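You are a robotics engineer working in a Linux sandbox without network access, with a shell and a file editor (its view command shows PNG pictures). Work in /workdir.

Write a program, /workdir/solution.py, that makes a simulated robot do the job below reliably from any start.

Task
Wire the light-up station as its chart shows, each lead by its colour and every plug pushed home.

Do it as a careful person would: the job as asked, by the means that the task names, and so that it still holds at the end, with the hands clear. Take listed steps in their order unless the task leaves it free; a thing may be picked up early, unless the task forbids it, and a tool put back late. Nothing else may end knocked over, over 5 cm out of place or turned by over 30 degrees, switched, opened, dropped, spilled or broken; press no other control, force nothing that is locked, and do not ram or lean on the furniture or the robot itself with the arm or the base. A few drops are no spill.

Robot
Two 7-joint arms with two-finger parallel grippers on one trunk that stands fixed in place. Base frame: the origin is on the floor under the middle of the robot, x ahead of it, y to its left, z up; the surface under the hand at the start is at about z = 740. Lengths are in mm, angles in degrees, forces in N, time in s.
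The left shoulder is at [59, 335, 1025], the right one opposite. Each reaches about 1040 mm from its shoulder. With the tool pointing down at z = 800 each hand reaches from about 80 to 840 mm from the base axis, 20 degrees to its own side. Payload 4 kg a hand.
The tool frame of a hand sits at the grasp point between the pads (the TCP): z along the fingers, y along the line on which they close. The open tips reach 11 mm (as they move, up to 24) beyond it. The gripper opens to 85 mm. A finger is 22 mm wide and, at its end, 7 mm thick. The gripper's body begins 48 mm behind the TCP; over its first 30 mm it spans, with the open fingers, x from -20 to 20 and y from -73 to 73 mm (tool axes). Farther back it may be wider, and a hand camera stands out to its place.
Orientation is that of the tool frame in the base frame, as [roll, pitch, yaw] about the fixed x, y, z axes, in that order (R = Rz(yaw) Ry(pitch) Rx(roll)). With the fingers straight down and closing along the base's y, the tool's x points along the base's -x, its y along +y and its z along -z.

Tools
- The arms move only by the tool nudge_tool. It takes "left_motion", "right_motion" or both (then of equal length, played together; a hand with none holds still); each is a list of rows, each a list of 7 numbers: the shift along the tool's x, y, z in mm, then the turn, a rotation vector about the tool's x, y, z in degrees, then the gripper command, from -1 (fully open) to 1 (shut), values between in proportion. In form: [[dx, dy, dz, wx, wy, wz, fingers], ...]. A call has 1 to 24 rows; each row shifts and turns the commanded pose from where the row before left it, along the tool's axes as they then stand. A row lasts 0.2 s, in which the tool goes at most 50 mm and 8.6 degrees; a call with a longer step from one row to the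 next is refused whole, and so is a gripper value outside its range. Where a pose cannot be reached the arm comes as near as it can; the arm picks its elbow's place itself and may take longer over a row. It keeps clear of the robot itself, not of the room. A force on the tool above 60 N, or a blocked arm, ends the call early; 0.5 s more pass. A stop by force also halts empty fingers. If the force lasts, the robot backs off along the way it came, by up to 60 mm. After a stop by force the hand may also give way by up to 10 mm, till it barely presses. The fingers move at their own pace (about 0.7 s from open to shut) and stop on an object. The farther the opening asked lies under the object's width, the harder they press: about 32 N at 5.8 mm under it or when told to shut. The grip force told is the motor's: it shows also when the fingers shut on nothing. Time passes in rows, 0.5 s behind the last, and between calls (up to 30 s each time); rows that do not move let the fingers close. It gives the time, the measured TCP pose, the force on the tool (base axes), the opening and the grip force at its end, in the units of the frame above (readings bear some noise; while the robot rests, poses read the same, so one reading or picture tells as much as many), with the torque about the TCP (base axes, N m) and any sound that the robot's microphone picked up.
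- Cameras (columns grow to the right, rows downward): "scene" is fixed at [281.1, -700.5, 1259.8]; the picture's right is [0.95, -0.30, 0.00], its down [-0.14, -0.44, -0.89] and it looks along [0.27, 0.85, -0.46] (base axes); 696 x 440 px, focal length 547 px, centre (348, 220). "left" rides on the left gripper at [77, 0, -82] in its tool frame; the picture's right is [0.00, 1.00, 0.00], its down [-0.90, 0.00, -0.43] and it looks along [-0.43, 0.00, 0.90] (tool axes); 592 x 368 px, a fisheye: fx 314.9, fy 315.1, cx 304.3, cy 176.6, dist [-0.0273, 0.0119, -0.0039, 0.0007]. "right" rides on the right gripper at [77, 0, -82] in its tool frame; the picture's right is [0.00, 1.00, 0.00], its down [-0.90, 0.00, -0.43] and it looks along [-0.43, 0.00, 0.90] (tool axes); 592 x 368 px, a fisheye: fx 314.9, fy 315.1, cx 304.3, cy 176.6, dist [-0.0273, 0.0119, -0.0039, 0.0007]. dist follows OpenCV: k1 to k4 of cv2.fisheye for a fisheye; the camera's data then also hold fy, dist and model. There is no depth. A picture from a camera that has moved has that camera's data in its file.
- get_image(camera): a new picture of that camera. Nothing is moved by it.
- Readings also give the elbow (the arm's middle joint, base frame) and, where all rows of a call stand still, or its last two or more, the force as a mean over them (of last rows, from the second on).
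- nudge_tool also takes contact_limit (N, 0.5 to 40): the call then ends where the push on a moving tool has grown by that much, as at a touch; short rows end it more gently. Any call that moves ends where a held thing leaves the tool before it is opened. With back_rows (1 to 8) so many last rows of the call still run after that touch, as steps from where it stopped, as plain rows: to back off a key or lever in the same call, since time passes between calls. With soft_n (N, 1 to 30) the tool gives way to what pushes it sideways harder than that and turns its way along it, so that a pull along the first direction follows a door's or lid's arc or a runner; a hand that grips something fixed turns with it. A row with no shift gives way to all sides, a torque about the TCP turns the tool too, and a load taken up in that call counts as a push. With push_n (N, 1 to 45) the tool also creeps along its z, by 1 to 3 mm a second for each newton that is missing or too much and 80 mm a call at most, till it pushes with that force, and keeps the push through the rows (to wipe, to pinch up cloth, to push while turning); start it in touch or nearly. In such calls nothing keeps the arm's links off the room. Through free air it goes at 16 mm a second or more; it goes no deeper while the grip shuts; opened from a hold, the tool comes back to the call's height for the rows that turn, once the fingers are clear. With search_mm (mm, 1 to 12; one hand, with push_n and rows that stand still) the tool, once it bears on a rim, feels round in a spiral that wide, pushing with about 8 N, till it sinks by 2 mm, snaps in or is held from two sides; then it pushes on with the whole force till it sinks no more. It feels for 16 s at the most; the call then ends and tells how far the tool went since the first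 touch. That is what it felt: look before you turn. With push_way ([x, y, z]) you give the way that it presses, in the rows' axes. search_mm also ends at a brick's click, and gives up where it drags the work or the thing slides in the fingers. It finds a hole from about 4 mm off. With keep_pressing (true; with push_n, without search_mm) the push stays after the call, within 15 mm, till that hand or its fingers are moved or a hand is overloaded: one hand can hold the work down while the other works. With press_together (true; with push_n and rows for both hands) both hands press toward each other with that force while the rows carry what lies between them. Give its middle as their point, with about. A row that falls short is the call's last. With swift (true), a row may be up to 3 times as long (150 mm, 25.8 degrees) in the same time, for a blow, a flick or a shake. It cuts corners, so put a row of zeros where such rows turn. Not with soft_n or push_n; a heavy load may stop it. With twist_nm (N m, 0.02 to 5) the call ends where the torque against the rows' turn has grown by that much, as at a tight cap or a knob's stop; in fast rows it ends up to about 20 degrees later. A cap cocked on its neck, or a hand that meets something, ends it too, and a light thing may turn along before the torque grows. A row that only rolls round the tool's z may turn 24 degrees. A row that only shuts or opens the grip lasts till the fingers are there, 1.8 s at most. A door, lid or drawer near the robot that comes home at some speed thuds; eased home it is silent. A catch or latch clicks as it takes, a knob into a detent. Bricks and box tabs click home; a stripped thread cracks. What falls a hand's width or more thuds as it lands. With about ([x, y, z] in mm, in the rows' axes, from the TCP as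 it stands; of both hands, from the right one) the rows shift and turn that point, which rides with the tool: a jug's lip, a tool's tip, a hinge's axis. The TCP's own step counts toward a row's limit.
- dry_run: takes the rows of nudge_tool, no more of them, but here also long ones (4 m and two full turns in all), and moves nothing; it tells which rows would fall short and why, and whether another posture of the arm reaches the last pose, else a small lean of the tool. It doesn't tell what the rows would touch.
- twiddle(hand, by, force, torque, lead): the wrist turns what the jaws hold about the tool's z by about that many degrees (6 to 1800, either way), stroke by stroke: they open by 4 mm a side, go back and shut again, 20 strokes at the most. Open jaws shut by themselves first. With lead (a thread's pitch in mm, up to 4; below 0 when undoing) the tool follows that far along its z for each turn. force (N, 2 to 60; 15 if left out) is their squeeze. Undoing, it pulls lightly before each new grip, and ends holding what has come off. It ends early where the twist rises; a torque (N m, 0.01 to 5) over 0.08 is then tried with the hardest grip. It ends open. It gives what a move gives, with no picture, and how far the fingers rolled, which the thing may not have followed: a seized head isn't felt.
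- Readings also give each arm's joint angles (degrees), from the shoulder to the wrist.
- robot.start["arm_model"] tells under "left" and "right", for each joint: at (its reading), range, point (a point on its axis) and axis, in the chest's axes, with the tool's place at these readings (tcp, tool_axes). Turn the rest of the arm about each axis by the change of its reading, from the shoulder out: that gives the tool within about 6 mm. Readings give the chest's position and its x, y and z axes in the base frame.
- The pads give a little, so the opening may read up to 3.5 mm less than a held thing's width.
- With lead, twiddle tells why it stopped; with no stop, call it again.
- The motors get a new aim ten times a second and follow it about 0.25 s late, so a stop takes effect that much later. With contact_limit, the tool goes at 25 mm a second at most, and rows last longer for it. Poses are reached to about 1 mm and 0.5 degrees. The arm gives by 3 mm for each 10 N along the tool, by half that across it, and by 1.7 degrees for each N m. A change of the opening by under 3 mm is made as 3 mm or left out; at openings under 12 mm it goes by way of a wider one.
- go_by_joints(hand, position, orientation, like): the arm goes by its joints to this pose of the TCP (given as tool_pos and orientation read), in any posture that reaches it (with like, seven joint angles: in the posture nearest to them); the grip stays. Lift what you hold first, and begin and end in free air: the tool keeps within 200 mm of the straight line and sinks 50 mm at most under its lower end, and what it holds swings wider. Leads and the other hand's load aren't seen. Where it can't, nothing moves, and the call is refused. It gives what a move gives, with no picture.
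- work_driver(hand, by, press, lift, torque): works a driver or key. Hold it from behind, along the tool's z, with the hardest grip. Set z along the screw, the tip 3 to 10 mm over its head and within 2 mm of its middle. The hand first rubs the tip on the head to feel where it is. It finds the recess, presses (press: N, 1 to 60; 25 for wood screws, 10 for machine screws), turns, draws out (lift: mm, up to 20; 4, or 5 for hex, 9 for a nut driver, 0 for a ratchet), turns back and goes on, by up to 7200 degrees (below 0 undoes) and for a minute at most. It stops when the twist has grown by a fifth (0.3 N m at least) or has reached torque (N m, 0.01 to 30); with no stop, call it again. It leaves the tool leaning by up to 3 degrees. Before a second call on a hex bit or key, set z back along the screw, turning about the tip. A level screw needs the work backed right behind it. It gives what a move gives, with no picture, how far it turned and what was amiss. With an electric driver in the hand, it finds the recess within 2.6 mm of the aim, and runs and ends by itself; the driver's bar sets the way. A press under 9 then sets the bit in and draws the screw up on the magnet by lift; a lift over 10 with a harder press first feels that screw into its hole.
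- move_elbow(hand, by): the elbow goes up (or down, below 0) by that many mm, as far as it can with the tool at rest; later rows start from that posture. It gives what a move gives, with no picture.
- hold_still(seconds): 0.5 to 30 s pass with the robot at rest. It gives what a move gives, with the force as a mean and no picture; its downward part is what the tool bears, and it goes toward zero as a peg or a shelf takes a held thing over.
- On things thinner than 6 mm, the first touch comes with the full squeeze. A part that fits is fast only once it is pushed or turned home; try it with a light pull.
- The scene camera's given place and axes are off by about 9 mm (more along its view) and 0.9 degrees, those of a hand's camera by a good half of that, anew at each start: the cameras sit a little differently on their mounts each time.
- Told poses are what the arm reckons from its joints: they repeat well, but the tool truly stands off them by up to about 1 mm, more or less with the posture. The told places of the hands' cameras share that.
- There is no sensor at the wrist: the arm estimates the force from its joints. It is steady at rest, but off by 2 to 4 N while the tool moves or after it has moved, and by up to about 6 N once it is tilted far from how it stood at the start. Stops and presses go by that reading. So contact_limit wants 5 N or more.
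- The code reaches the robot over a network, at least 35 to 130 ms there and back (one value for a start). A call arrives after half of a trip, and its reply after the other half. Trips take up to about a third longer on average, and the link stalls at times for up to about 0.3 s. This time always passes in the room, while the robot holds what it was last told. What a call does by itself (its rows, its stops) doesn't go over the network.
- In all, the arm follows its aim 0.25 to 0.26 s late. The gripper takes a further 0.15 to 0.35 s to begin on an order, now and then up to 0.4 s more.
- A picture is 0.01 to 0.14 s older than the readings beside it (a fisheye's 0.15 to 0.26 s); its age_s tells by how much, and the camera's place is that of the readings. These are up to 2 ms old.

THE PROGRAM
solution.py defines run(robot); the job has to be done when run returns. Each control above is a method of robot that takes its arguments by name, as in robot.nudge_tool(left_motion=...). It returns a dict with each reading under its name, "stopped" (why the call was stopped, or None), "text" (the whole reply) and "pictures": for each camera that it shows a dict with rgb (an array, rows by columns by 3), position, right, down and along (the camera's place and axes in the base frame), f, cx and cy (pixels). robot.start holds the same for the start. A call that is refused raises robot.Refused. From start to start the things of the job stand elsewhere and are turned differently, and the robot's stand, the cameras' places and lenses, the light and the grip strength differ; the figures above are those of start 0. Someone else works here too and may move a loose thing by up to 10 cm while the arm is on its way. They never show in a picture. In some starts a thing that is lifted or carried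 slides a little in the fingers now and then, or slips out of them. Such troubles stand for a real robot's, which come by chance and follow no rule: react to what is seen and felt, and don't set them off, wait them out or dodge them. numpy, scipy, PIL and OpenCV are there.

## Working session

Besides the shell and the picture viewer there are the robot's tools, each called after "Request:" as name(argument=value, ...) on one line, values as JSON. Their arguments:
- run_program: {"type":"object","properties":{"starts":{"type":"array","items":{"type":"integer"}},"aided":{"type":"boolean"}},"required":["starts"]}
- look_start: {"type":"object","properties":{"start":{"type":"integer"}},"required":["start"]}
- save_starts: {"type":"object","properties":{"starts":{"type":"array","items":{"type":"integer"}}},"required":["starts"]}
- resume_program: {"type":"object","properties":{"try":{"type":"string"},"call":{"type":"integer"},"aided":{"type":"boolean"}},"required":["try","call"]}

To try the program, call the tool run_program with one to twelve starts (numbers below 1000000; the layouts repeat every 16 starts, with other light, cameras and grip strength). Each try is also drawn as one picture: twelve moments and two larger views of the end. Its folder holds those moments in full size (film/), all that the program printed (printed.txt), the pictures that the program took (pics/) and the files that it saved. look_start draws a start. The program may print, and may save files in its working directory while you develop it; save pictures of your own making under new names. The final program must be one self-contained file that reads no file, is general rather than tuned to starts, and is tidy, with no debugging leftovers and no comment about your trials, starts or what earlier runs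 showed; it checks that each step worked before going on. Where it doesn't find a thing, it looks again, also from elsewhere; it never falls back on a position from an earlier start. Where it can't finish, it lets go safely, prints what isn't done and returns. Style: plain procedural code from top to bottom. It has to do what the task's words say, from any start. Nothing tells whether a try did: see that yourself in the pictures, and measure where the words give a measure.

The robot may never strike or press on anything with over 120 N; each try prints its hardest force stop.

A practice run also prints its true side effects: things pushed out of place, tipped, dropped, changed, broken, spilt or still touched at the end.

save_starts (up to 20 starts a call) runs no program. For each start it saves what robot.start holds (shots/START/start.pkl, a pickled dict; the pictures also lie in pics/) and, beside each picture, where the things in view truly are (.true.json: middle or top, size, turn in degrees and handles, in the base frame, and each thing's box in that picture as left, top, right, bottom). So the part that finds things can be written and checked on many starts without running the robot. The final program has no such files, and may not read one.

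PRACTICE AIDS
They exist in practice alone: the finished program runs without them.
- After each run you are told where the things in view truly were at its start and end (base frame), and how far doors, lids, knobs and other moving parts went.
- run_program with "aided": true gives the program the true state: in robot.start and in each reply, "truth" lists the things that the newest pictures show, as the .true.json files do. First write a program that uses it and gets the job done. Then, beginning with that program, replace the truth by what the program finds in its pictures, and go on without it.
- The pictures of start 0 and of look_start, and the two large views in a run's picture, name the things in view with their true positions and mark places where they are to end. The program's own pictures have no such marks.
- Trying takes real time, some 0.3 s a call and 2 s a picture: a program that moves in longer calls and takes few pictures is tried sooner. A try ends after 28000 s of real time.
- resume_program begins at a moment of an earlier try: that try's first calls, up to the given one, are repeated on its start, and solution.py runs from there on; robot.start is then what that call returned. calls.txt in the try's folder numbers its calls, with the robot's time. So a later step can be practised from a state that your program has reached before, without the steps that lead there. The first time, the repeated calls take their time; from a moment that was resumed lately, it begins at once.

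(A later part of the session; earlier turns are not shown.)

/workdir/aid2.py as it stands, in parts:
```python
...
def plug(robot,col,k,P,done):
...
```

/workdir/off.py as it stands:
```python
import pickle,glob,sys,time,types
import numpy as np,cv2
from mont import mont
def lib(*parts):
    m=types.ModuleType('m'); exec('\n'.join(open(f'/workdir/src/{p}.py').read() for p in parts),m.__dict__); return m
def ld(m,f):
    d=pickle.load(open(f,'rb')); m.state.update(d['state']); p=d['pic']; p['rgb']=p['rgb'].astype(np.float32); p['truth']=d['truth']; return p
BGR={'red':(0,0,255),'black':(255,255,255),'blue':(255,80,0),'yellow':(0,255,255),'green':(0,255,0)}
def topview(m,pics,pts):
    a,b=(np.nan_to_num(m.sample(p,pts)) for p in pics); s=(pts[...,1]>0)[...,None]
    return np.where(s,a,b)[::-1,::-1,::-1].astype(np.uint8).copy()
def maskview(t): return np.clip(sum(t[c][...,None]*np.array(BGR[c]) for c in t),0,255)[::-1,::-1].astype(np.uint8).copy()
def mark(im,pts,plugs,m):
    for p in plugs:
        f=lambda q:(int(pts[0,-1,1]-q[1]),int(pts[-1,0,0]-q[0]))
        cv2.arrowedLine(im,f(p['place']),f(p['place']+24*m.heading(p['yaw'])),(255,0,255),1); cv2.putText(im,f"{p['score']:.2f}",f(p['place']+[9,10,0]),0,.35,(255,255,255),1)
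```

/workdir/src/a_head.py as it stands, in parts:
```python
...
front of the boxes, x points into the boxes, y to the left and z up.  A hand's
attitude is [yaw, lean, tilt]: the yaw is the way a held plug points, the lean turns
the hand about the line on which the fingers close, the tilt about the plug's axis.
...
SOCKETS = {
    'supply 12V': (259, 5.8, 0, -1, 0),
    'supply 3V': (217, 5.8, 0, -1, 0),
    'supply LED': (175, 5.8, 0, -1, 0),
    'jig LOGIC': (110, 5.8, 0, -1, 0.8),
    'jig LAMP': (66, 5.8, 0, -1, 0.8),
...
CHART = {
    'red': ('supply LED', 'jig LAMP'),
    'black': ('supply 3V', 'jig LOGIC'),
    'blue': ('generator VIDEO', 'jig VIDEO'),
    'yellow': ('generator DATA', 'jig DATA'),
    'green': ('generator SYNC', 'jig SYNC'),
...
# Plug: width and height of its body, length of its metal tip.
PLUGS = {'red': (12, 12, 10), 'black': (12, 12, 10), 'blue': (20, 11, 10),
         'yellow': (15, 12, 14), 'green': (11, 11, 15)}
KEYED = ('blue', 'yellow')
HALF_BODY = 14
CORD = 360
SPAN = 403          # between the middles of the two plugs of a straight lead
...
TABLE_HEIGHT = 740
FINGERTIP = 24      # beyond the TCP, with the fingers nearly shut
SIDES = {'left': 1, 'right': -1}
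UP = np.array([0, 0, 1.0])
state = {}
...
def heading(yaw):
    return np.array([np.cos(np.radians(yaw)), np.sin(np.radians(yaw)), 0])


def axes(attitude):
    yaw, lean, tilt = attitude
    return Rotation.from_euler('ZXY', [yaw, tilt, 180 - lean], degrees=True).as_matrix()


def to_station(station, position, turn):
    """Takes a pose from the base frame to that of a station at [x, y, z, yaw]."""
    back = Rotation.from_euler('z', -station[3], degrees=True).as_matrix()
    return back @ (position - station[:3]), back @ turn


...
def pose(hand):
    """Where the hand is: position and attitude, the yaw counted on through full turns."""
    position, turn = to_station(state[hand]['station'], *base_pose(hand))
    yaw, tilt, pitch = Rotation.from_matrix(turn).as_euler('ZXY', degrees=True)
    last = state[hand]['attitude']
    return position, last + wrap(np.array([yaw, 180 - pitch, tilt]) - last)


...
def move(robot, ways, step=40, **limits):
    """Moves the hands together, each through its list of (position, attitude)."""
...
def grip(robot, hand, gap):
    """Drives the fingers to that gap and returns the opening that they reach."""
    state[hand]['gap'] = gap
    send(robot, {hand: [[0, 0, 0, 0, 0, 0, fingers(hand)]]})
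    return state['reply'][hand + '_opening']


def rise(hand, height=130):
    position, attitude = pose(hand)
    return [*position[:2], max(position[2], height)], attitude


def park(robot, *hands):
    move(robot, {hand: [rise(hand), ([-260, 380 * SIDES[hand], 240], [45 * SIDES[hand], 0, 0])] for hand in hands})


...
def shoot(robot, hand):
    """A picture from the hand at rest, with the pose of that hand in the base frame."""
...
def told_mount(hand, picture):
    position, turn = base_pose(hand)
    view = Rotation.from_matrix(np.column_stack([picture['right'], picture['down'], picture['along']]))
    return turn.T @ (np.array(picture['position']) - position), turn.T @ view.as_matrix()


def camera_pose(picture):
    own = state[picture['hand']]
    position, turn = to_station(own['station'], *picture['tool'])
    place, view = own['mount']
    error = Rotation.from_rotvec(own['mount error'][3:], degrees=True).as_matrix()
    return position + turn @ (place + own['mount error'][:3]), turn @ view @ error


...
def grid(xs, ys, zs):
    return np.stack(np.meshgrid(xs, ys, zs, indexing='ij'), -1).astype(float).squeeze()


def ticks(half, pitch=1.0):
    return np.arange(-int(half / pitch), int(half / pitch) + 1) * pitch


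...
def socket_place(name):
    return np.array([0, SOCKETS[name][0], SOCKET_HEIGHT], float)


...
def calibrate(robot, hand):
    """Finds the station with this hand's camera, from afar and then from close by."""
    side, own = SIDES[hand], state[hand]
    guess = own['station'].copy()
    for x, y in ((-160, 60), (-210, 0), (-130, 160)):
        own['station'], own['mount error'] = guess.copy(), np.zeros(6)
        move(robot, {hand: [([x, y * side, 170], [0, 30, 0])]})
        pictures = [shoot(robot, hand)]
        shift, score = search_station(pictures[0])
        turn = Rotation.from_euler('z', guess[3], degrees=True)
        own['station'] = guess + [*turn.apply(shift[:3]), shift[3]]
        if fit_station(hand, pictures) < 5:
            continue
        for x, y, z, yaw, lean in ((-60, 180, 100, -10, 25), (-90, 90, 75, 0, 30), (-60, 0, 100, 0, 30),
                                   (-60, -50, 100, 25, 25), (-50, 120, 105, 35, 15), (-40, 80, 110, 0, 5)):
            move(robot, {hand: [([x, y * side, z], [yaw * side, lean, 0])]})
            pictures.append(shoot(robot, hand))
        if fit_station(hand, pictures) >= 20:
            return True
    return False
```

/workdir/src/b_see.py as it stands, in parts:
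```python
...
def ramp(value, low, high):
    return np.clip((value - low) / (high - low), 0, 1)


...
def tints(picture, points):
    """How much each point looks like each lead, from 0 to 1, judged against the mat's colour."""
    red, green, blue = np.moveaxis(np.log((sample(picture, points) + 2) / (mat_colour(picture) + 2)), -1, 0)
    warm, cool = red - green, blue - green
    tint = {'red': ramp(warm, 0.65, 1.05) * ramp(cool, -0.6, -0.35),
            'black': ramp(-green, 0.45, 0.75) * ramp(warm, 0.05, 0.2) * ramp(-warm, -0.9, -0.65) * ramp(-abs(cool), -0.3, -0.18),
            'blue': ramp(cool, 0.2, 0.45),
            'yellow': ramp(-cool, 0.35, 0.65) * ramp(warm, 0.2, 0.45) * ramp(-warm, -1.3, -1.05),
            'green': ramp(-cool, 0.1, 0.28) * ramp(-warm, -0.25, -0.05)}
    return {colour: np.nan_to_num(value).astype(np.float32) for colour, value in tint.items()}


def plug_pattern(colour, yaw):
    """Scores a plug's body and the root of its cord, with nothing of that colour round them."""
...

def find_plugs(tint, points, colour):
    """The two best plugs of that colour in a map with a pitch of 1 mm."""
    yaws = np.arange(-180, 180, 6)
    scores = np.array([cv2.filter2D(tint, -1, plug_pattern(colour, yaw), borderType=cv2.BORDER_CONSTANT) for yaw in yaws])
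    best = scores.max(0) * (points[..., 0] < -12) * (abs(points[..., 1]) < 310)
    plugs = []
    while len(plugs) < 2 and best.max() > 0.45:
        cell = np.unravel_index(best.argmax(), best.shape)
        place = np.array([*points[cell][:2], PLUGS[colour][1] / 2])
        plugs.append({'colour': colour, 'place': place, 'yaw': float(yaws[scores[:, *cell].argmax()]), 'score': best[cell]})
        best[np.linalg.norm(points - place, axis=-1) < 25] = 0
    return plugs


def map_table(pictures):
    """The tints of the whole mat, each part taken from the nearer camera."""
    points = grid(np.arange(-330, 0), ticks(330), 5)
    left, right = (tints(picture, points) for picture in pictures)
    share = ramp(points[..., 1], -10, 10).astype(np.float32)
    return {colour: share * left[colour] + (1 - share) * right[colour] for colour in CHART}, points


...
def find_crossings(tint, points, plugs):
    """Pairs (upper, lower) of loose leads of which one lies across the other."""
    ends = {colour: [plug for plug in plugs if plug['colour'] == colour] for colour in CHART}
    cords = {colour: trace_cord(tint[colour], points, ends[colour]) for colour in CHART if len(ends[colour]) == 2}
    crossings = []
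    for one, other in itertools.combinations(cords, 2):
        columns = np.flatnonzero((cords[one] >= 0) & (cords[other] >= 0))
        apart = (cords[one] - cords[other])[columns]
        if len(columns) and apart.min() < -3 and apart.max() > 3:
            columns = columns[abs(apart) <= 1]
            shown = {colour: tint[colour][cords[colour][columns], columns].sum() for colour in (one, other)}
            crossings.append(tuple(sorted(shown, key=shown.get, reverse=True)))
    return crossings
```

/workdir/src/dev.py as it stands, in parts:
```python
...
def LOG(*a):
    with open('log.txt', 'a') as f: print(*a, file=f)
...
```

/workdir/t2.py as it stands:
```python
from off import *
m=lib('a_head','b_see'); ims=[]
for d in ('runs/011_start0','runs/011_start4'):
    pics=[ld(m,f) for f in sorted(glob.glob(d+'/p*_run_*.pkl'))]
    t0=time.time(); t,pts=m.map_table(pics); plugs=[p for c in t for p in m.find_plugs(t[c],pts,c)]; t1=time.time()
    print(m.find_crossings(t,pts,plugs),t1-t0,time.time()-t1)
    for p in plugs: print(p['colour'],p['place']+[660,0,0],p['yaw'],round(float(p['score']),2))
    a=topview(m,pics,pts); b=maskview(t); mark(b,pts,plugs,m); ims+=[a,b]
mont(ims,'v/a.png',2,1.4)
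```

View /workdir/v/a.png

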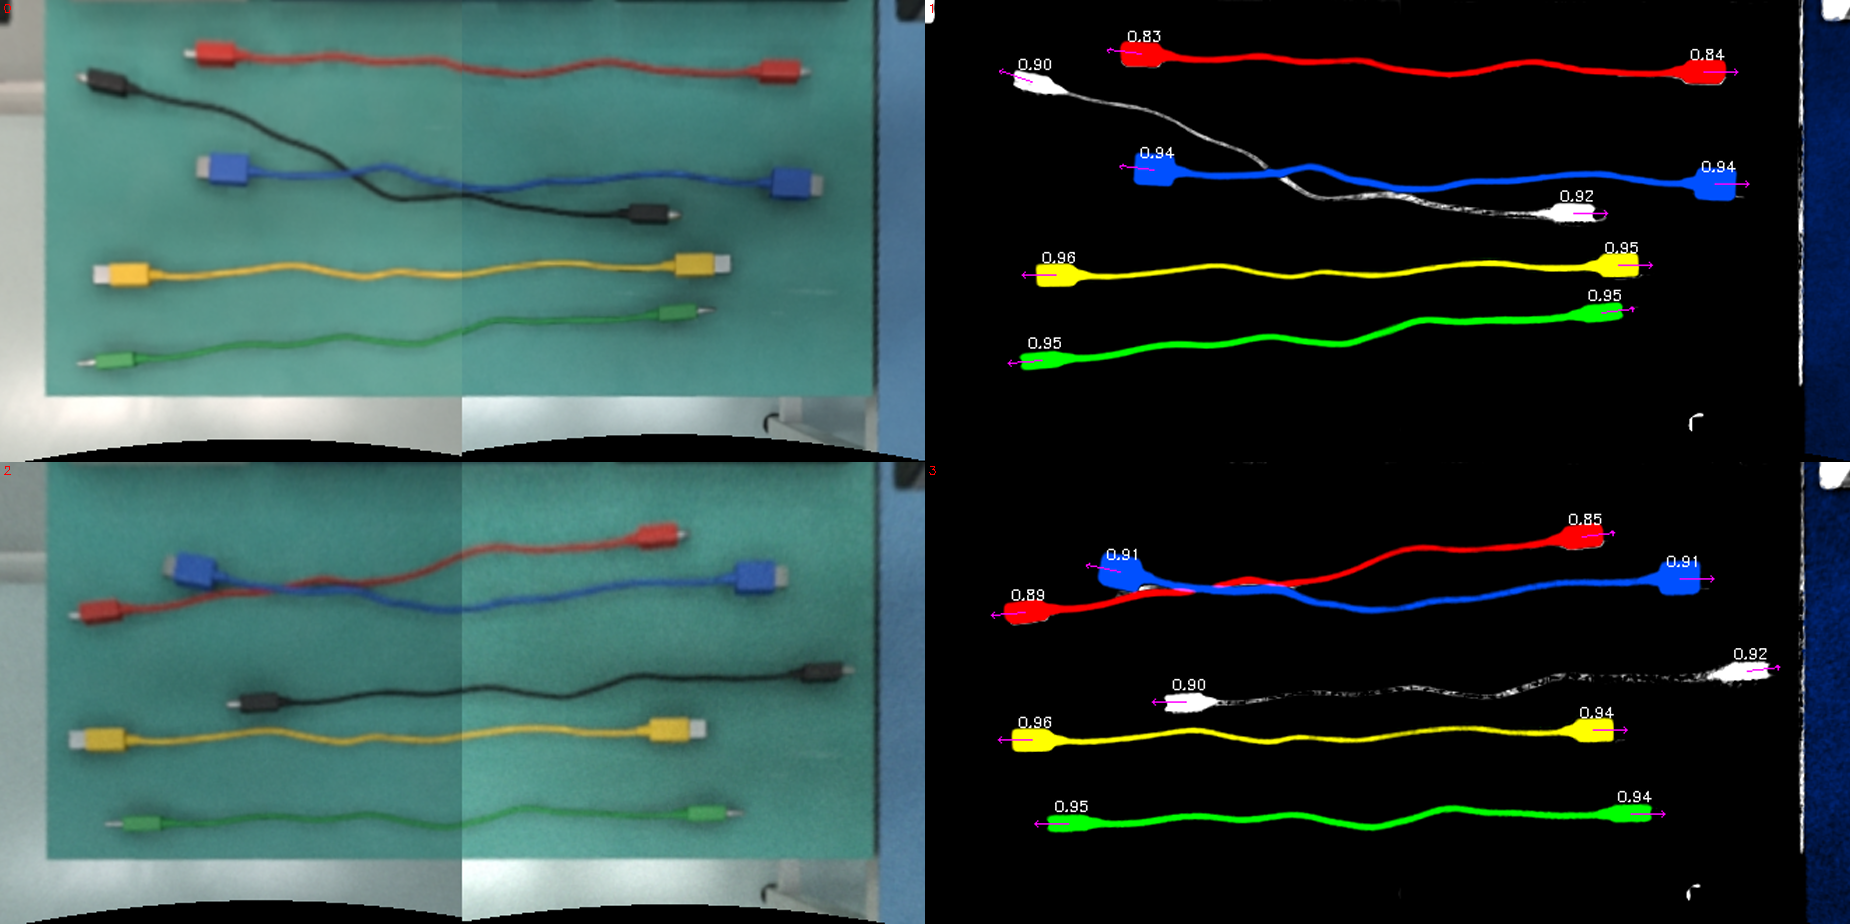

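```bash
cd /workdir; python3 - <<'E'
import re
s=open('src/b_see.py').read()
a=s.index('def find_plugs'); b=s.index('def map_table')
s=s[:a]+'''def find_plugs(tint, points, colour):
    """The two best plugs of that colour in a map with a pitch of 1 mm."""
    yaws = np.arange(-180, 180, 4)
    patterns = np.array([plug_pattern(colour, yaw).ravel() for yaw in yaws])
    cells = (cv2.blur(tint, (7, 7)) > 0.5) & (points[..., 0] < -12) & (abs(points[..., 1]) < 305)
    windows = np.lib.stride_tricks.sliding_window_view(np.pad(tint, 30), (61, 61))[cells]
    scores, places = windows.reshape(-1, 61 * 61) @ patterns.T, points[cells]
    plugs = []
    while len(plugs) < 2 and scores.max(initial=0) > 0.5:
        cell, turn = np.unravel_index(scores.argmax(), scores.shape)
        plugs.append({'colour': colour, 'place': np.array([*places[cell, :2], PLUGS[colour][1] / 2]),
                      'yaw': float(yaws[turn]), 'score': float(scores[cell, turn])})
        scores[np.linalg.norm(places - places[cell], axis=1) < 30] = 0
    return plugs


'''+s[b:]
s=s.replace("""'black': ramp(-green, 0.45, 0.75) * ramp(warm, 0.05, 0.2) * ramp(-warm, -0.9, -0.65) * ramp(-abs(cool), -0.3, -0.18),""",
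"""'black': (ramp(warm - green, 0.55, 0.95) * ramp(warm, -0.05, 0.12) * ramp(-warm, -0.85, -0.6)
                      * ramp(-green, 0.35, 0.55) * ramp(-abs(cool), -0.3, -0.18)),""")
s=s.replace("""            shown = {colour: tint[colour][cords[colour][columns], columns].sum() for colour in (one, other)}
""","""            shown = {colour: tint[colour][cords[colour][columns], columns].sum() for colour in (one, other)}
""")
open('src/b_see.py','w').write(s)
s=open('src/a_head.py').read()
s=s.replace("""(-50, 120, 105, 35, 15), (-40, 80, 110, 0, 5)):
            move(robot, {hand: [([x, y * side, z], [yaw * side, lean, 0])]})""","""(-50, 120, 105, 35, 15), (-40, 80, 110, 0, 5),
                                   (-110, 150, 110, 80, 20)):
            move(robot, {hand: [([x, y * side, z], [yaw * side, lean, 0])]})""")
open('src/a_head.py','w').write(s)
E
cat > src/c_do.py <<'E'
def survey(robot, x=-200, y=150, z=275):
    """Looks down on the mat with both hands; returns the loose plugs and how their leads cross."""
    for hand in SIDES:
        state[hand]['gap'] = 85
    move(robot, {hand: [rise(hand), ([x, y * side, z], [0, 0, 0])] for hand, side in SIDES.items()})
    tint, points = map_table([shoot(robot, hand) for hand in SIDES])
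    plugs = [plug for colour in CHART for plug in find_plugs(tint[colour], points, colour)]
    state['map'] = tint, points
    return plugs, find_crossings(tint, points, plugs)


# ---------------------------------------------------------------- planning

def open_sockets(colour):
    return [name for name in CHART[colour] if name not in state['home']]


def loop_clearance(colour, place):
    """How far a plug lying there keeps out of the room that the plugged-in lead's loop takes."""
    a, b = (SOCKETS[name][0] for name in CHART[colour])
    radius = abs(a - b) / 2 + 4
    tip = -28 - (CORD - 0.57 * abs(a - b)) / 2
    x, y = place[..., 0], place[..., 1]
    return np.hypot(np.minimum(0, x - tip - radius), y - (a + b) / 2) - radius - 18 - 16 * ramp(x, -170, -70)


def choose_order(colours, plugs, crossings):
    """Upper leads go before lower ones, and as few loops as can be come down on loose plugs."""
    def cost(first, later):
        covered = sum(loop_clearance(first, plug['place']) < 0 for plug in plugs if plug['colour'] == later)
        return (covered + 5 * ((later, first) in crossings) + 20 * (len(open_sockets(later)) < len(open_sockets(first)))
                + 0.1 * (list(PLUGS).index(later) < list(PLUGS).index(first)))

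    costs = {pair: cost(*pair) for pair in itertools.permutations(colours, 2)}
    return min(itertools.permutations(colours), key=lambda order: sum(map(costs.get, itertools.combinations(order, 2))))


def tilt_needed(plug):
    """How far the hand must tilt away from the boxes to get at the plug."""
    along, across, _ = abs(heading(plug['yaw']))
    return float(np.clip((52 * across + 12 * along + 3 + plug['place'][0]) / (1.55 * across + 0.01), 0, 25))


def stretch(hand, position, attitude):
    """From the shoulder to the wrist, with the hand at that pose."""
    shoulder = to_station(state[hand]['station'], np.array([59, 335 * SIDES[hand], 1025]), np.eye(3))[0]
    return np.linalg.norm(position - 309.5 * axes(attitude)[:, 2] - shoulder)


def plan_hold(plug, hands, socket=None):
    """The easiest grip on the plug from which the arm also reaches the socket."""
    options = []
    for hand, flip, lean in itertools.product(hands, (0, 1), (0, 10, 20, 30)):
        turned = 180 * flip * SIDES[hand]
        tilt = tilt_needed(plug)
        attitude = np.array([plug['yaw'] + turned, -lean if flip else lean, -tilt * np.sign(heading(plug['yaw'] + turned)[1])])
        if not -20 <= attitude[0] * SIDES[hand] <= 275 or (lean > 20 and not flip):
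            continue
        tip = plug['place'] - 3 * heading(plug['yaw'])
        tip[2] = max(4.5, 0.5 + 17 * np.sin(np.radians(tilt))) + 11 * np.sin(np.radians(lean))
        position = tip - FINGERTIP * axes(attitude)[:, 2]
        front = axes(attitude).T @ (plug['place'] + HALF_BODY * heading(plug['yaw']) - position) * [1, 0, 1]
        hold = {'hand': hand, 'colour': plug['colour'], 'socket': socket, 'position': position, 'attitude': attitude,
                'square': np.array([turned, attitude[1], 0])}
        length = stretch(hand, position, attitude)
        if socket:
            hold['seat'] = socket_place(socket) - axes(hold['square']) @ front
            length = max(length, stretch(hand, hold['seat'], hold['square']) + 8)
        options.append((lean + 15 * flip + 5 * max(0, length - 715) + 0.01 * length, hold))
    return min(options, key=lambda option: option[0])[1] if options else None


def clear_spot(plug, plugs, loops):
    """The nearest place for the plug that is off the other leads and out of those loops."""
    tint, points = state['map']
    others = sum(tint[colour] for colour in CHART if colour != plug['colour'])
    places = points[::5, ::5] * [1, 1, 0] + UP * PLUGS[plug['colour']][1] / 2
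    cost = np.linalg.norm((places - plug['place']) * [1.5, 1, 0], axis=-1) + 200 * cv2.blur(others, (45, 25))[::5, ::5]
    cost += 1000 * ((places[..., 0] > -58) | (places[..., 0] < -265) | (abs(places[..., 1]) > 262))
    ends = [places]
    for other in plugs:
        apart = other['place'] - places
        if other is not plug:
            cost += 100 * ((abs(apart[..., 0]) < 30) & (abs(apart[..., 1]) < 45))
        if other is not plug and other['colour'] == plug['colour']:
            distance = np.linalg.norm(apart, axis=-1, keepdims=True) + 1e-9
            ends.append(places + apart * np.minimum(1, SPAN / distance))
    for name in set(CHART[plug['colour']]) & set(state['home']):
        cost += 1000 * (np.linalg.norm(places - socket_place(name), axis=-1) > CORD - 30)
    for end, colour in itertools.product(ends, loops):
        cost += 20 * np.maximum(0, 10 - loop_clearance(colour, end))
    return places[np.unravel_index(cost.argmin(), cost.shape)]


# ---------------------------------------------------------------- handling plugs

def holding(hold):
    return abs(state['reply'][hold['hand'] + '_opening'] - PLUGS[hold['colour']][0]) < 1.6


def let_go(robot, hold):
    grip(robot, hold['hand'], PLUGS[hold['colour']][0] + 9)
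    move(robot, {hold['hand']: [rise(hold['hand'])]})
    park(robot, hold['hand'])


def take(robot, plug, hands, socket=None):
    """Looks at the plug from close by and grips it; returns the hold, or None."""
    hold, colour = plan_hold(plug, hands, socket), plug['colour']
    if not hold:
        return None
    hand = hold['hand']
    state[hand]['gap'] = 50
    move(robot, {hand: [(hold['position'] - 110 * axes(hold['attitude'])[:, 2], hold['attitude'])]})
    points = grid(plug['place'][0] + ticks(55), plug['place'][1] + ticks(55), 5)
    seen = find_plugs(tints(shoot(robot, hand), points)[colour], points, colour)
    if not seen or np.linalg.norm(seen[0]['place'] - plug['place']) > 20 or abs(seen[0]['yaw'] - plug['yaw']) > 30:
        park(robot, hand)
        return None
    hold = plan_hold(seen[0], [hand], socket) or hold
    state[hand]['gap'] = PLUGS[colour][0] + 8
    move(robot, {hand: [(hold['position'] + 45 * UP, hold['attitude'])]})
    move(robot, {hand: [(hold['position'] + 16 * UP, hold['attitude'])]})
    move(robot, {hand: [(hold['position'], hold['attitude'])]}, step=3, contact_limit=8)
    if pose(hand)[0][2] - hold['position'][2] < 4:
        grip(robot, hand, 0)
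        if holding(hold):
            return hold
    let_go(robot, hold)
    return None


def carry(robot, goals, step=25):
    """Moves the holds that still have their plugs to their goals."""
    for _ in range(2):
        ways = {hold['hand']: [(position, attitude)] for hold, position, attitude in goals if holding(hold)}
        if not ways or move(robot, ways, step):
            break


def lay_down(robot, hold, position, attitude):
    carry(robot, [(hold, position + 18 * UP, attitude)])
    if holding(hold):
        move(robot, {hold['hand']: [(position + 0.5 * UP, attitude)]}, step=3, contact_limit=8)
    let_go(robot, hold)


def shift(robot, plug, spot):
    hold = take(robot, plug, SIDES)
    if hold:
        carry(robot, [(hold, hold['position'] + 18 * UP, hold['attitude'])])
        lay_down(robot, hold, hold['position'] + (spot - plug['place']) * [1, 1, 0], hold['attitude'])


def push_home(robot, hold, seat):
    """Pushes the held plug until it snaps in, and eases off again; returns whether it is home."""
    hand, square = hold['hand'], hold['square']
    for force in (28, 40):
        move(robot, {hand: [(seat + [15, 0, 0], square)]}, step=4, contact_limit=force)
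        snapped, depth = 'snap' in state['heard'], pose(hand)[0][0] - seat[0]
        move(robot, {hand: [(seat + [min(depth - 3, 0), 0, 0], square)]})
        if snapped:
            return True
    return False


def plug_in(robot, hold):
    """Feels for the socket with the plug's tip, round the place where it should be, and pushes it home."""
    hand, square, tip = hold['hand'], hold['square'], PLUGS[hold['colour']][2]
    carry(robot, [(hold, hold['seat'] + [-75, 0, 35], square)])
    carry(robot, [(hold, hold['seat'] + [-tip - 14, 0, 0], square)])
    for y, z in ((0, 0), (0, 2), (0, -2), (2, 0), (-2, 0), (0, 4), (0, -4), (2, 2), (-2, 2), (2, -2), (-2, -2)):
        if not holding(hold):
            return False
        seat = hold['seat'] + [0, y, z]
        move(robot, {hand: [(seat + [-tip - 5, 0, 0], square)]})
        move(robot, {hand: [(seat + [-tip + 7, 0, 0], square)]}, step=1.2, contact_limit=9)
        if 'snap' in state['heard'] or (pose(hand)[0][0] > seat[0] - tip + 4 and push_home(robot, hold, seat)):
            state['home'][hold['socket']] = dict(hold, seat=seat)
            return True
        move(robot, {hand: [(seat + [-tip - 5, 0, 0], square)]})
    return False


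def wire(robot, colour, plugs):
    """Takes the lead's loose ends, draws it out from under the loops and plugs it in."""
    sockets = sorted(open_sockets(colour), key=lambda name: -SOCKETS[name][0])
    ends = sorted((plug for plug in plugs if plug['colour'] == colour), key=lambda plug: -plug['place'][1])
    if len(ends) == len(sockets) == 2 and ends[0]['place'][1] - ends[1]['place'][1] > 300:
        jobs = list(zip(ends, (['left'], ['right']), sockets))
    else:
        jobs = [(ends[0], SIDES, sockets[0])]
    holds = []
    for job in jobs:
        hold = take(robot, *job)
        if not hold:
            for other in holds:
                let_go(robot, other)
            return
        holds.append(hold)
    holds.sort(key=lambda hold: hold['socket'].startswith('jig'))
    carry(robot, [(hold, hold['position'] + [-5, 0, 45], hold['attitude']) for hold in holds])
    if state['home'] and max(plug['place'][0] for plug in ends) > -215:
        carry(robot, [(hold, [-250, hold['position'][1], hold['position'][2] + 55], hold['attitude']) for hold in holds])
    goals = [(holds[0], [-130, holds[0]['seat'][1], 120], holds[0]['square'] * [1, 1, 0] + [20 * SIDES[holds[0]['hand']], 0, 0])]
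    for hold in holds[1:]:
        side = SIDES[hold['hand']]
        goals.append((hold, [-190, holds[0]['seat'][1] + 270 * side, 120], hold['square'] + [60 * side, 0, 0]))
    carry(robot, goals)
    for hold in holds:
        if holding(hold) and not plug_in(robot, hold) and holding(hold):
            carry(robot, [(hold, hold['seat'] + [-80, 0, 30], hold['square'])])
            spot = clear_spot({'colour': colour, 'place': hold['seat'] - [150, 0, 0]}, [plug for plug in plugs if plug['colour'] != colour],
                              [other for other in CHART if not open_sockets(other)])
            carry(robot, [(hold, [*spot[:2], 80], hold['square'])])
            lay_down(robot, hold, np.array([*spot[:2], hold['position'][2]]), hold['square'])
        else:
            let_go(robot, hold)


def run(robot):
    state.update(reply=robot.start, popped=False, home={})
    for hand in SIDES:
        state[hand] = {'station': np.array([660, 0, TABLE_HEIGHT, 0.0]), 'attitude': np.zeros(3), 'gap': 85,
                       'mount': told_mount(hand, robot.start['pictures'][hand]), 'mount error': np.zeros(6)}
    park(robot, *SIDES)
    for hand in SIDES:
        found = calibrate(robot, hand)
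        park(robot, hand)
        if not found:
            print('Nothing is wired: the sockets were not found.')
            return
    tries, shifts = dict.fromkeys(CHART, 0), dict.fromkeys(CHART, 0)
    while True:
        plugs, crossings = survey(robot)
        park(robot, *SIDES)
        colours = [colour for colour in CHART if open_sockets(colour) and tries[colour] < 4
                   and any(plug['colour'] == colour for plug in plugs)]
        if not colours:
            break
        order = choose_order(colours, plugs, crossings)
        colour = order[0]
        awkward = [plug for plug in plugs if plug['colour'] in order[1:] and loop_clearance(colour, plug['place']) < 0
                   or plug['colour'] == colour and colour in KEYED and tilt_needed(plug) > 6]
        if awkward and shifts[colour] < 5:
            shifts[colour] += 1
            loops = [other for other in CHART if other not in order[order.index(awkward[0]['colour']):]]
            shift(robot, awkward[0], clear_spot(awkward[0], plugs, loops))
        else:
            tries[colour] += 1
            wire(robot, colour, plugs)
    missing = [f'{colour} to {name}' for colour in CHART for name in open_sockets(colour)]
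    print('Not plugged in: ' + ', '.join(missing) if missing else 'All five leads are plugged in.')
E
python3 - <<'E'
s=open('/workdir/src/a_head.py').read()
s=s.replace("""PLUGS = {'red': (12, 12, 10), 'black': (12, 12, 10), 'blue': (20, 11, 10),
         'yellow'""","""PLUGS = {'red': (12, 12, 10), 'blue': (20, 11, 10), 'black': (12, 12, 10),
         'yellow'""")
open('/workdir/src/a_head.py','w').write(s)
E
cat >> src/dev.py <<'E'
def _fmt(v):
    if isinstance(v, dict) and 'hand' in v: return f"<{v['hand'][0]} {v['colour']} {v['socket']} {v['attitude']}>"
    if isinstance(v, dict) and 'place' in v: return f"({v['colour']} {v['place'][:2]} {v.get('yaw')} {v.get('score', 0):.2f})"
    if isinstance(v, (list, tuple)): return '[' + ' '.join(map(_fmt, v)) + ']'
    if isinstance(v, dict): return '*'
    return str(v)
def _trace(name, nargs):
    f = globals()[name]
    def g(*a, **k):
        LOG('>', name, *[_fmt(x) for x in a if not isinstance(x, Spy)][:nargs])
        r = f(*a, **k)
        LOG('<', name, _fmt(r))
        if name == 'calibrate': LOG('= station', a[1], state[a[1]]['station'], state[a[1]]['mount error'])
        return r
    globals()[name] = g
for _n, _k in dict(calibrate=1, survey=3, choose_order=0, take=1, shift=2, wire=1, plug_in=1, push_home=0).items(): _trace(_n, _k)
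E
cat > mk.sh <<'E'
cd /workdir; cat src/a_head.py src/b_see.py src/c_do.py > final.py; cat final.py src/dev.py > solution.py; python3 -c "import solution"
E
sh mk.sh; python3 t2.py | head -12
```

```text
[('blue', 'black')] 0.16715478897094727 0.0635688304901123
red [ 609. -227.    6.] -88.0 0.84
red [621. 176.   6.] 84.0 0.83
black [600. 254.   6.] 76.0 0.92
black [ 507. -133.    6.] -88.0 0.89
blue [ 528.  -234.     5.5] -92.0 0.95
blue [538.  167.    5.5] 84.0 0.94
yellow [ 470. -165.    6.] -88.0 0.96
yellow [463. 237.   6.] 88.0 0.96
green [ 436.  -153.     5.5] -84.0 0.95
green [402.  247.    5.5] 96.0 0.95
[('blue', 'red')] 0.13199305534362793 0.06818723678588867
```

Request:
run_program(starts=[1], aided=true)

```text
start 1: the program ran to its end; ended at 579 s after 393 calls; force stops 1, the hardest at 60 N; side effects: none; picture: runs/012_start1/film.png
truly, at the start (base frame, mm): red lead middle [630.0, -17.0, 742.0]; red plug middle [637.0, 185.0, 746.0], turned -2.0 degrees; red plug middle [621.0, -218.0, 746.0], turned 178.0 degrees; blue lead middle [548.0, 16.0, 742.0]; blue plug middle [547.0, 217.0, 745.0], turned 0.0 degrees; blue plug middle [547.0, -185.0, 745.0], turned -180.0 degrees; black lead middle [515.0, -3.0, 742.0]; black plug middle [515.0, 199.0, 746.0], turned 0.0 degrees; black plug middle [514.0, -204.0, 746.0], turned 180.0 degrees; yellow lead middle [473.0, 48.0, 742.0]; yellow plug middle [475.0, 251.0, 746.0], turned -1.0 degrees; yellow plug middle [469.0, -155.0, 746.0], turned 179.0 degrees; green lead middle [412.0, -38.0, 742.0]; green plug middle [422.0, 165.0, 745.0], turned -3.0 degrees; green plug middle [400.0, -241.0, 745.0], turned 177.0 degrees; brass guide plate middle [500.0, -445.0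, 744.0], turned -86.0 degrees
truly, at the end (base frame, mm): red lead middle [629.0, -17.0, 742.0]; red plug middle [644.0, 184.0, 746.0], turned -6.0 degrees; red plug middle [621.0, -218.0, 746.0], turned 178.0 degrees; blue lead middle [530.0, 4.0, 753.0]; blue plug middle [646.0, -66.0, 776.0], turned -90.0 degrees; blue plug middle [497.0, -87.0, 751.0], turned -168.0 degrees; black lead middle [553.0, 134.0, 756.0]; black plug middle [646.0, 217.0, 776.0], turned -90.0 degrees; black plug middle [646.0, 110.0, 776.0], turned -90.0 degrees; yellow lead middle [543.0, -95.0, 761.0]; yellow plug middle [648.0, -22.0, 776.0], turned -90.0 degrees; yellow plug middle [648.0, -172.0, 776.0], turned -90.0 degrees; green lead middle [567.0, -117.0, 768.0]; green plug middle [648.0, 22.0, 776.0], turned -90.0 degrees; green plug middle [649.0, -256.0, 776.0], turned -90.0 degrees; brass guide plate middle [500.0, -445.0, 744.0], turned -86.0 degrees
Not plugged in: red to supply LED, red to jig LAMP, blue to generator VIDEO
```

```bash
cd /workdir; awk '/< survey/{f=1} f' runs/012_start1/log.txt | cut -c1-230 | head -24; echo ...; grep -v '^  ' runs/012_start1/log.txt | grep -v survey | cut -c1-150 | head -70
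```

```text
< survey [[(red [ -38. -218.] -88.0 0.80) (red [-21. 184.] 84.0 0.75) (black [-144.  198.] 88.0 0.93) (black [-144. -204.] -88.0 0.86) (blue [-113.  218.] 88.0 0.95) (blue [-112. -185.] -88.0 0.94) (yellow [-185.  249.] 88.0 0.96)
  67 park l [-260.7  380.5  239. ] [45.4  0.3 -0.1] F[-0.1 -1.9  0.7] o85.2 r [-260.1 -380.4  240.3] [-45.2  -0.1   0.2] F[-1.2  3.1 -0.4] o85.2 
> choose_order
< choose_order [red blue black yellow green]
> wire red
> take (red [-21. 184.] 84.0 0.75)
  69 take l [-73.4 185.2 131.2] [ 84.   -0.5 -22.2] F[-2.   0.7 -0.2] o50.5 
  pic 19 take left
  72 take l [-29.5 183.5  74. ] [ 83.9   0.4 -23.1] F[ 0.5 -0.2  1.8] o20.5 
  73 take l [-30.2 183.   45. ] [ 84.1  -0.1 -23. ] F[-0.3 -1.9  0.7] o20.5 
  74 take l [-29.9 183.   29.7] [ 84.1  -0.1 -23. ] F[-1.2  0.2  1.6] o20.5 
  76 take l [-29.6 182.2  34.3] [ 83.9  -0.2 -23.6] F[-3.9 -1.8  8.6] o0.0 
  78 let_go l [-29.8 182.3  33.4] [ 83.9  -0.2 -23.6] F[-2.  -0.8 -0.5] o20.8 
  79 let_go l [-29.7 182.5 126.4] [ 83.8  -0.1 -23.3] F[-1.6 -0.9  0.1] o20.8 
  81 park l [-260.4  379.4  240.2] [45.   0.  -0.2] F[-0.4 -1.4  0.1] o20.8 
< take None
< wire None
> survey
  85 survey l [-198.9  150.2  273.9] [ 0.3 -0.2  0.5] F[-0.9 -0.9 -0.4] o85.2 r [-200.6 -150.7  274. ] [ 0.  -0.2 -0.3] F[-1.4 -0.1  0.3] o85.2 
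  pic 20 survey left
  pic 21 survey right
< survey [[(red [ -37. -217.] -88.0 0.80) (red [-14. 184.] 80.0 0.70) (black [-143.  199.] 84.0 0.91) (black [-144. -204.] -88.0 0.90) (blue [-113.  218.] 88.0 0.94) (blue [-112. -184.] -88.0 0.94) (yellow [-190. -152.] -88.0 0.96
  90 park l [-259.7  380.2  238.5] [45.1 -0.4 -0.4] F[-2.  -0.8  1.3] o85.2 r [-259.8 -380.3  239.7] [-44.8   0.    0.3] F[-1.6  1.9  0.8] o85.2 
> choose_order
...
> calibrate left
< calibrate True
= station left [659.4   0.6 739.6   0.1] [-5.   3.5 10.6  0.2 -0.3  0.3]
> calibrate right
< calibrate True
= station right [659.5  -0.2 739.7   0.1] [ 1.4 -6.5 -6.3 -0.4 -0.3 -0.2]
> choose_order
< choose_order [red blue black yellow green]
> wire red
> take (red [-21. 184.] 84.0 0.75)
< take None
< wire None
> choose_order
< choose_order [red blue black yellow green]
> wire red
> take (red [-14. 184.] 80.0 0.70)
< take None
< wire None
> choose_order
< choose_order [red blue black yellow green]
> wire red
> take (red [-13. 184.] 76.0 0.65)
< take None
< wire None
> choose_order
< choose_order [red blue black yellow green]
> wire red
> take (red [-15. 183.] 80.0 0.70)
< take None
< wire None
> choose_order
< choose_order [blue black yellow green]
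> wire blue
> take (blue [-113.  217.] 88.0 0.94)
< take <l blue jig VIDEO [88. 10. -0.]>
> take (blue [-112. -185.] -88.0 0.93)
< take <r blue generator VIDEO [-88.   0.   0.]>
> plug_in <r blue generator VIDEO [-88.   0.   0.]>
< plug_in False
> plug_in <l blue jig VIDEO [88. 10. -0.]>
> push_home
< push_home True
< plug_in True
< wire None
> choose_order
< choose_order [blue black yellow green]
> shift (blue [-14. -58.] -4.0 0.56) [-60.  -60.    5.5]
> take (blue [-14. -58.] -4.0 0.56)
< take None
< shift None
> choose_order
< choose_order [blue black yellow green]
> shift (blue [-14. -58.] -4.0 0.55) [-60.  -60.    5.5]
> take (blue [-14. -58.] -4.0 0.55)
< take None
< shift None
> choose_order
< choose_order [blue black yellow green]
> shift (blue [-13. -58.] -4.0 0.55) [-60.  -60.    5.5]
> take (blue [-13. -58.] -4.0 0.55)
< take None
< shift None
> choose_order
< choose_order [blue black yellow green]
> shift (blue [-13. -58.] -4.0 0.56) [-60.  -60.    5.5]
> take (blue [-13. -58.] -4.0 0.56)
< take None
< shift None
> choose_order
< choose_order [blue black yellow green]
```

```bash
cd /workdir; awk '/> wire blue/{f=1} f' runs/012_start1/log.txt | cut -c1-250 | sed -n '2,36p'; grep -n "60 N\|above" runs/012_start1/log.txt | cut -c1-250
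```

```text
> take (blue [-113.  217.] 88.0 0.94)
  153 take l [-115.1  189.8  137.1] [87.8 10.1  0.1] F[-1.5  0.3  0.2] o50.5 
  pic 31 take left
  156 take l [-112.7  211.2   75. ] [87.8 10.1  0.2] F[-1.1 -1.5  0.5] o28.5 
  157 take l [-113.2  210.    45.8] [88.4 10.  -0.1] F[-0.8 -2.3 -1.1] o28.5 
  159 take l [-112.8  210.4   30.9] [87.9  9.9 -0.1] F[-0.7 -1.9  2.2] o28.5 
  160 take l [-113.5  211.4   31.1] [87.9  9.9  0. ] F[-1.4 -1.4  2.7] o20.0 
< take <l blue jig VIDEO [88. 10. -0.]>
> take (blue [-112. -185.] -88.0 0.93)
  163 take r [-111.8 -183.9  137.7] [-88.2   0.1   0.3] F[-0.8  0.4 -0.5] o50.5 
  pic 32 take right
  165 take r [-113.2 -182.    73.6] [-88.1   0.1  -0.3] F[ 0.2  1.2 -0.6] o28.5 
  166 take r [-112.7 -181.8   44.3] [-88.1   0.1  -0.3] F[-0.6  1.2  0.2] o28.5 
  167 take r [-113.9 -182.4   28.4] [-88.2   0.2   0.2] F[-1.8  1.   2.5] o28.5 
  168 take r [-113.9 -181.1   29.5] [-88.1  -0.2   0.3] F[-1.1  1.3  3.2] o20.0 
< take <r blue generator VIDEO [-88.   0.   0.]>
  169 carry l [-118.4  210.5   74. ] [87.8  9.9  0.2] F[-0.9 -2.2 -0.2] o20.0 r [-118.3 -182.6   72.9] [-88.    0.2  -0.1] F[-1.   1.6 -1.1] o20.0 
  173 carry l [-189.5  140.8  120.4] [60.1 10.2  0.1] F[-2.  -0.8 -1.5] o20.0 r [-130.  -129.4  119.7] [-19.8   0.1   0.1] F[-2.3 -0.3 -1.8] o20.0 
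> plug_in <r blue generator VIDEO [-88.   0.   0.]>
  174 carry r [ -91.9 -129.6   94.2] [-0.4  0.2  0.1] F[-2.8  0.  -1.7] o20.0 
  175 carry r [ -41.2 -129.4   58.2] [ 0.  -0.2  0.1] F[-2.3  1.3 -0.9] o20.0 
  176 plug_in r [ -32.4 -131.    58.6] [ 0.  -0.2  0.2] F[-2.7  1.4 -1.1] o20.0 
  179 plug_in r [ -23.5 -129.2   59.5] [ 0.4 -0.2 -0.6] F[-8.6 -1.1  2.4] o20.0 
  179 plug_in r [ -28.5 -130.2   58.1] [0.  0.5 0.2] F[-0.9  2.1  0.3] o20.0 
  180 plug_in r [ -31.7 -129.7   61.8] [ 0.   0.  -0.1] F[-1.7  1.3 -1.1] o20.0 
  183 plug_in r [ -23.4 -129.8   60.2] [ 0.  -0.6 -0.1] F[-9.5 -0.2  0.6] o20.0 
  183 plug_in r [ -28.5 -129.9   61.5] [0.  0.6 0.3] F[-1.3  1.6 -1.3] o20.0 
  184 plug_in r [ -32.2 -130.2   56.7] [ 0.  -0.1 -0.2] F[-0.6  0.7  0.4] o20.0 
  187 plug_in r [ -25.8 -129.6   56.3] [-0.2 -0.4  0.2] F[-2.6  1.3 -0.9] o20.0 stopped in row 11 (right hand): the force on the tool changed by as mu
  188 plug_in r [ -31.5 -131.3   57.8] [-0.2  0.5  0.1] F[-1.9  1.3 -1. ] o20.0 
  188 plug_in r [ -32.4 -127.8   57.9] [-0.2 -0.1 -0.4] F[-1.9  0.5 -0.7] o20.0 
  191 plug_in r [ -25.6 -127.8   58.9] [ 0.5 -0.3 -0.1] F[-3.4  0.7 -1.8] o20.0 stopped in row 11 (right hand): the force on the tool changed by as mu
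  192 plug_in r [ -31.7 -127.6   59.8] [-0.1  0.3  0.3] F[-0.8  0.7 -1.5] o20.0 
  193 plug_in r [ -32.1 -131.6   58.5] [-0.1  0.   0.1] F[-1.7  1.  -1.9] o20.0 
  196 plug_in r [ -26.  -131.5   57.9] [ 0.  -0.2 -0.2] F[-1.7  1.   0.2] o20.0 stopped in row 11 (right hand): the force on the tool changed by as mu
```

```bash
cd /workdir; awk '/> plug_in <l blue/{f=1} f' runs/012_start1/log.txt | grep -E "plug_in|push_home" | cut -c1-170 | head -64; grep -n "stopped" runs/012_start1/log.txt | grep -v "changed by" | cut -c1-250
```

```text
> plug_in <l blue jig VIDEO [88. 10. -0.]>
  240 plug_in l [-36.9 -66.6  59.6] [0.1 9.8 0.1] F[-1.7 -0.7  0.5] o20.0 
  242 plug_in l [-26.3 -66.1  61.3] [-0.2  9.9  0. ] F[-5.8 -1.   1.6] o20.0 
> push_home
  244 push_home l [-18.8 -66.8  61.6] [-0.3  8.5  0.7] F[-28.7   9.1   8.8] o20.0  heard: snap
  245 push_home l [-19.3 -66.2  61.1] [-0.1 10.1 -0.2] F[-24.8   6.9  10. ] o20.0 
< push_home True
< plug_in True
> plug_in <l black supply 3V [88.  0. -0.]>
  421 plug_in l [-33.  217.3  58.6] [ 0.2 -0.1 -0.2] F[-1.9 -1.7  0.3] o12.0 
  424 plug_in l [-20.9 216.8  58.1] [-0.4 -0.3  0.3] F[-6.4 -3.3  2.6] o12.0 
> push_home
  425 push_home l [-14.6 216.7  58.6] [-0.2 -1.3  0.3] F[-30.9   0.8   8.1] o12.0  heard: snap
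  426 push_home l [-15.  216.9  58.1] [-0.1  0.  -0.3] F[-22.8   1.2   5.6] o12.0 
< push_home True
< plug_in True
> plug_in <r black jig LOGIC [-88.  10.   0.]>
  437 plug_in r [-37.1 109.8  59.2] [ 0.2 10.2  0. ] F[-1.9  1.7 -0.4] o12.0 
  440 plug_in r [-25.9 110.2  59.7] [0.1 9.5 0. ] F[-6.5  1.4 -2.4] o12.0 
> push_home
  442 push_home r [-17.6 110.9  59.8] [-0.3  8.8 -0.6] F[-27.   -5.6   3.7] o12.0  heard: snap
  442 push_home r [-18.  110.5  59.3] [ 0.  10.   0.1] F[-20.3  -3.3   0.9] o12.0 
< push_home True
< plug_in True
> plug_in <r yellow generator DATA [-92.   0.   0.]>
  485 plug_in r [ -35.6 -172.2   59.9] [-0.3 -0.2  0. ] F[-2.5  1.  -0.5] o15.2 
  488 plug_in r [ -25.3 -171.8   58.1] [ 0.3  0.1 -0.1] F[-5.7  1.   0.7] o15.2 
> push_home
  489 push_home r [ -14.3 -171.6   58.8] [ 0.  -1.8  0. ] F[-30.3  -1.4   7.8] o14.8  heard: snap
  490 push_home r [ -14.9 -171.6   58.1] [ 0.   0.4 -0.2] F[-22.7  -0.1   5.6] o14.8 
< push_home True
< plug_in True
> plug_in <l yellow jig DATA [88.  0. -0.]>
  500 plug_in l [-36.9 -22.3  58.9] [-0.  -0.1 -0.1] F[-1.1 -2.2 -0.4] o15.2 
  502 plug_in l [-25.9 -22.5  58.4] [-0.  -0.4  0. ] F[-5.6 -1.9 -1.1] o15.2 
> push_home
  504 push_home l [-15.4 -22.5  58.8] [-0.4 -1.6  0.8] F[-4.7 -0.4  0.4] o15.2 stopped in row 6 (left hand): the force on the tool changed by as much heard: snap
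  505 push_home l [-16.  -22.4  58.1] [-0.   0.3  0. ] F[ 1.  -3.6 -1. ] o15.2 
< push_home True
< plug_in True
> plug_in <r green generator SYNC [-92.   0.   0.]>
  545 plug_in r [ -37.2 -255.8   58.3] [-0.1 -0.1 -0.1] F[-2.4  0.8 -0.9] o11.2 
  548 plug_in r [ -25.7 -255.5   59.4] [ 0.  -0.1  0. ] F[-4.4  3.7 -0.6] o10.8 
> push_home
  549 push_home r [ -13.9 -255.8   59.6] [ 0.1 -1.3  0.3] F[-28.2   0.6   7.6] o10.8  heard: snap
  550 push_home r [ -14.3 -255.6   59.1] [-0.1 -0.1 -0.2] F[-22.5   2.3   5.4] o10.8 
< push_home True
< plug_in True
> plug_in <l green jig SYNC [88.  0. -0.]>
  560 plug_in l [-37.9  22.3  59.4] [-0.1  0.1  0.1] F[-1.7 -2.7  1.1] o11.2 
  562 plug_in l [-25.6  21.7  58.3] [ 0.2 -0.4  0. ] F[-4.8 -2.2 -1.8] o10.8 
> push_home
  564 push_home l [-14.8  21.7  58.6] [-0.2 -1.5  0.4] F[-29.7   3.3   5.6] o10.8  heard: snap
  565 push_home l [-15.3  22.   58.1] [-0.2 -0.1 -0.4] F[-23.    2.2   3.4] o10.8 
< push_home True
< plug_in True
96:  117 take l [ -4.9 179.9  77.4] [ 79.9   0.2 -28.2] F[-7.   0.3  2.9] o23.2 stopped in row 1 (left hand): the arm was blocked (hand on something o
99:  120 let_go l [ -2.  180.5 128.9] [ 80.1  -0.1 -28.2] F[ 1.   0.8 -1.7] o21.2 stopped in row 2 (left hand): the held thing left the tool; the comman
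115:  136 take l [-27.1 184.6  75.7] [ 80.1   0.2 -24.3] F[-2.5 -1.2 -0.6] o20.5 stopped in row 2 (left hand): the force on the tool passed its limit a
```

```bash
cd /workdir; cat > solution.py <<'E'
import numpy as np
np.set_printoptions(precision=1, suppress=True, linewidth=200)
def run(robot):
    p0=np.array(robot.start['left_tool_pos']); rng=np.random.default_rng(0); out=[]
    def go(rows,**k):
        r=robot.nudge_tool(left_motion=[list(map(float,x))+[0.] for x in rows],**k); return r
    cmd=np.zeros(3)
    for i in range(40):
        q=rng.uniform(-25,25,3) if i%2 else cmd+rng.uniform(-3,3,3)
        d=(q-cmd)*[-1,1,-1]; cmd=q
        r=go([[*(d/3),0,0,0]]*3); out.append(np.array(r['left_tool_pos'])-p0-cmd)
    print(np.array(out).T); print(r['left_orientation'])
    r=go([[-45,0,-20,0,0,0]]*12); print([l for l in r['text'].splitlines() if not l.startswith(('left_','right_','chest'))], np.array(r['left_tool_pos'])-p0-cmd)
    r=go([[45,0,20,0,0,0]]*4); print([l for l in r['text'].splitlines() if not l.startswith(('left_','right_','chest'))], np.array(r['left_tool_pos'])-p0-cmd)
E
```

```text
(no output)
```

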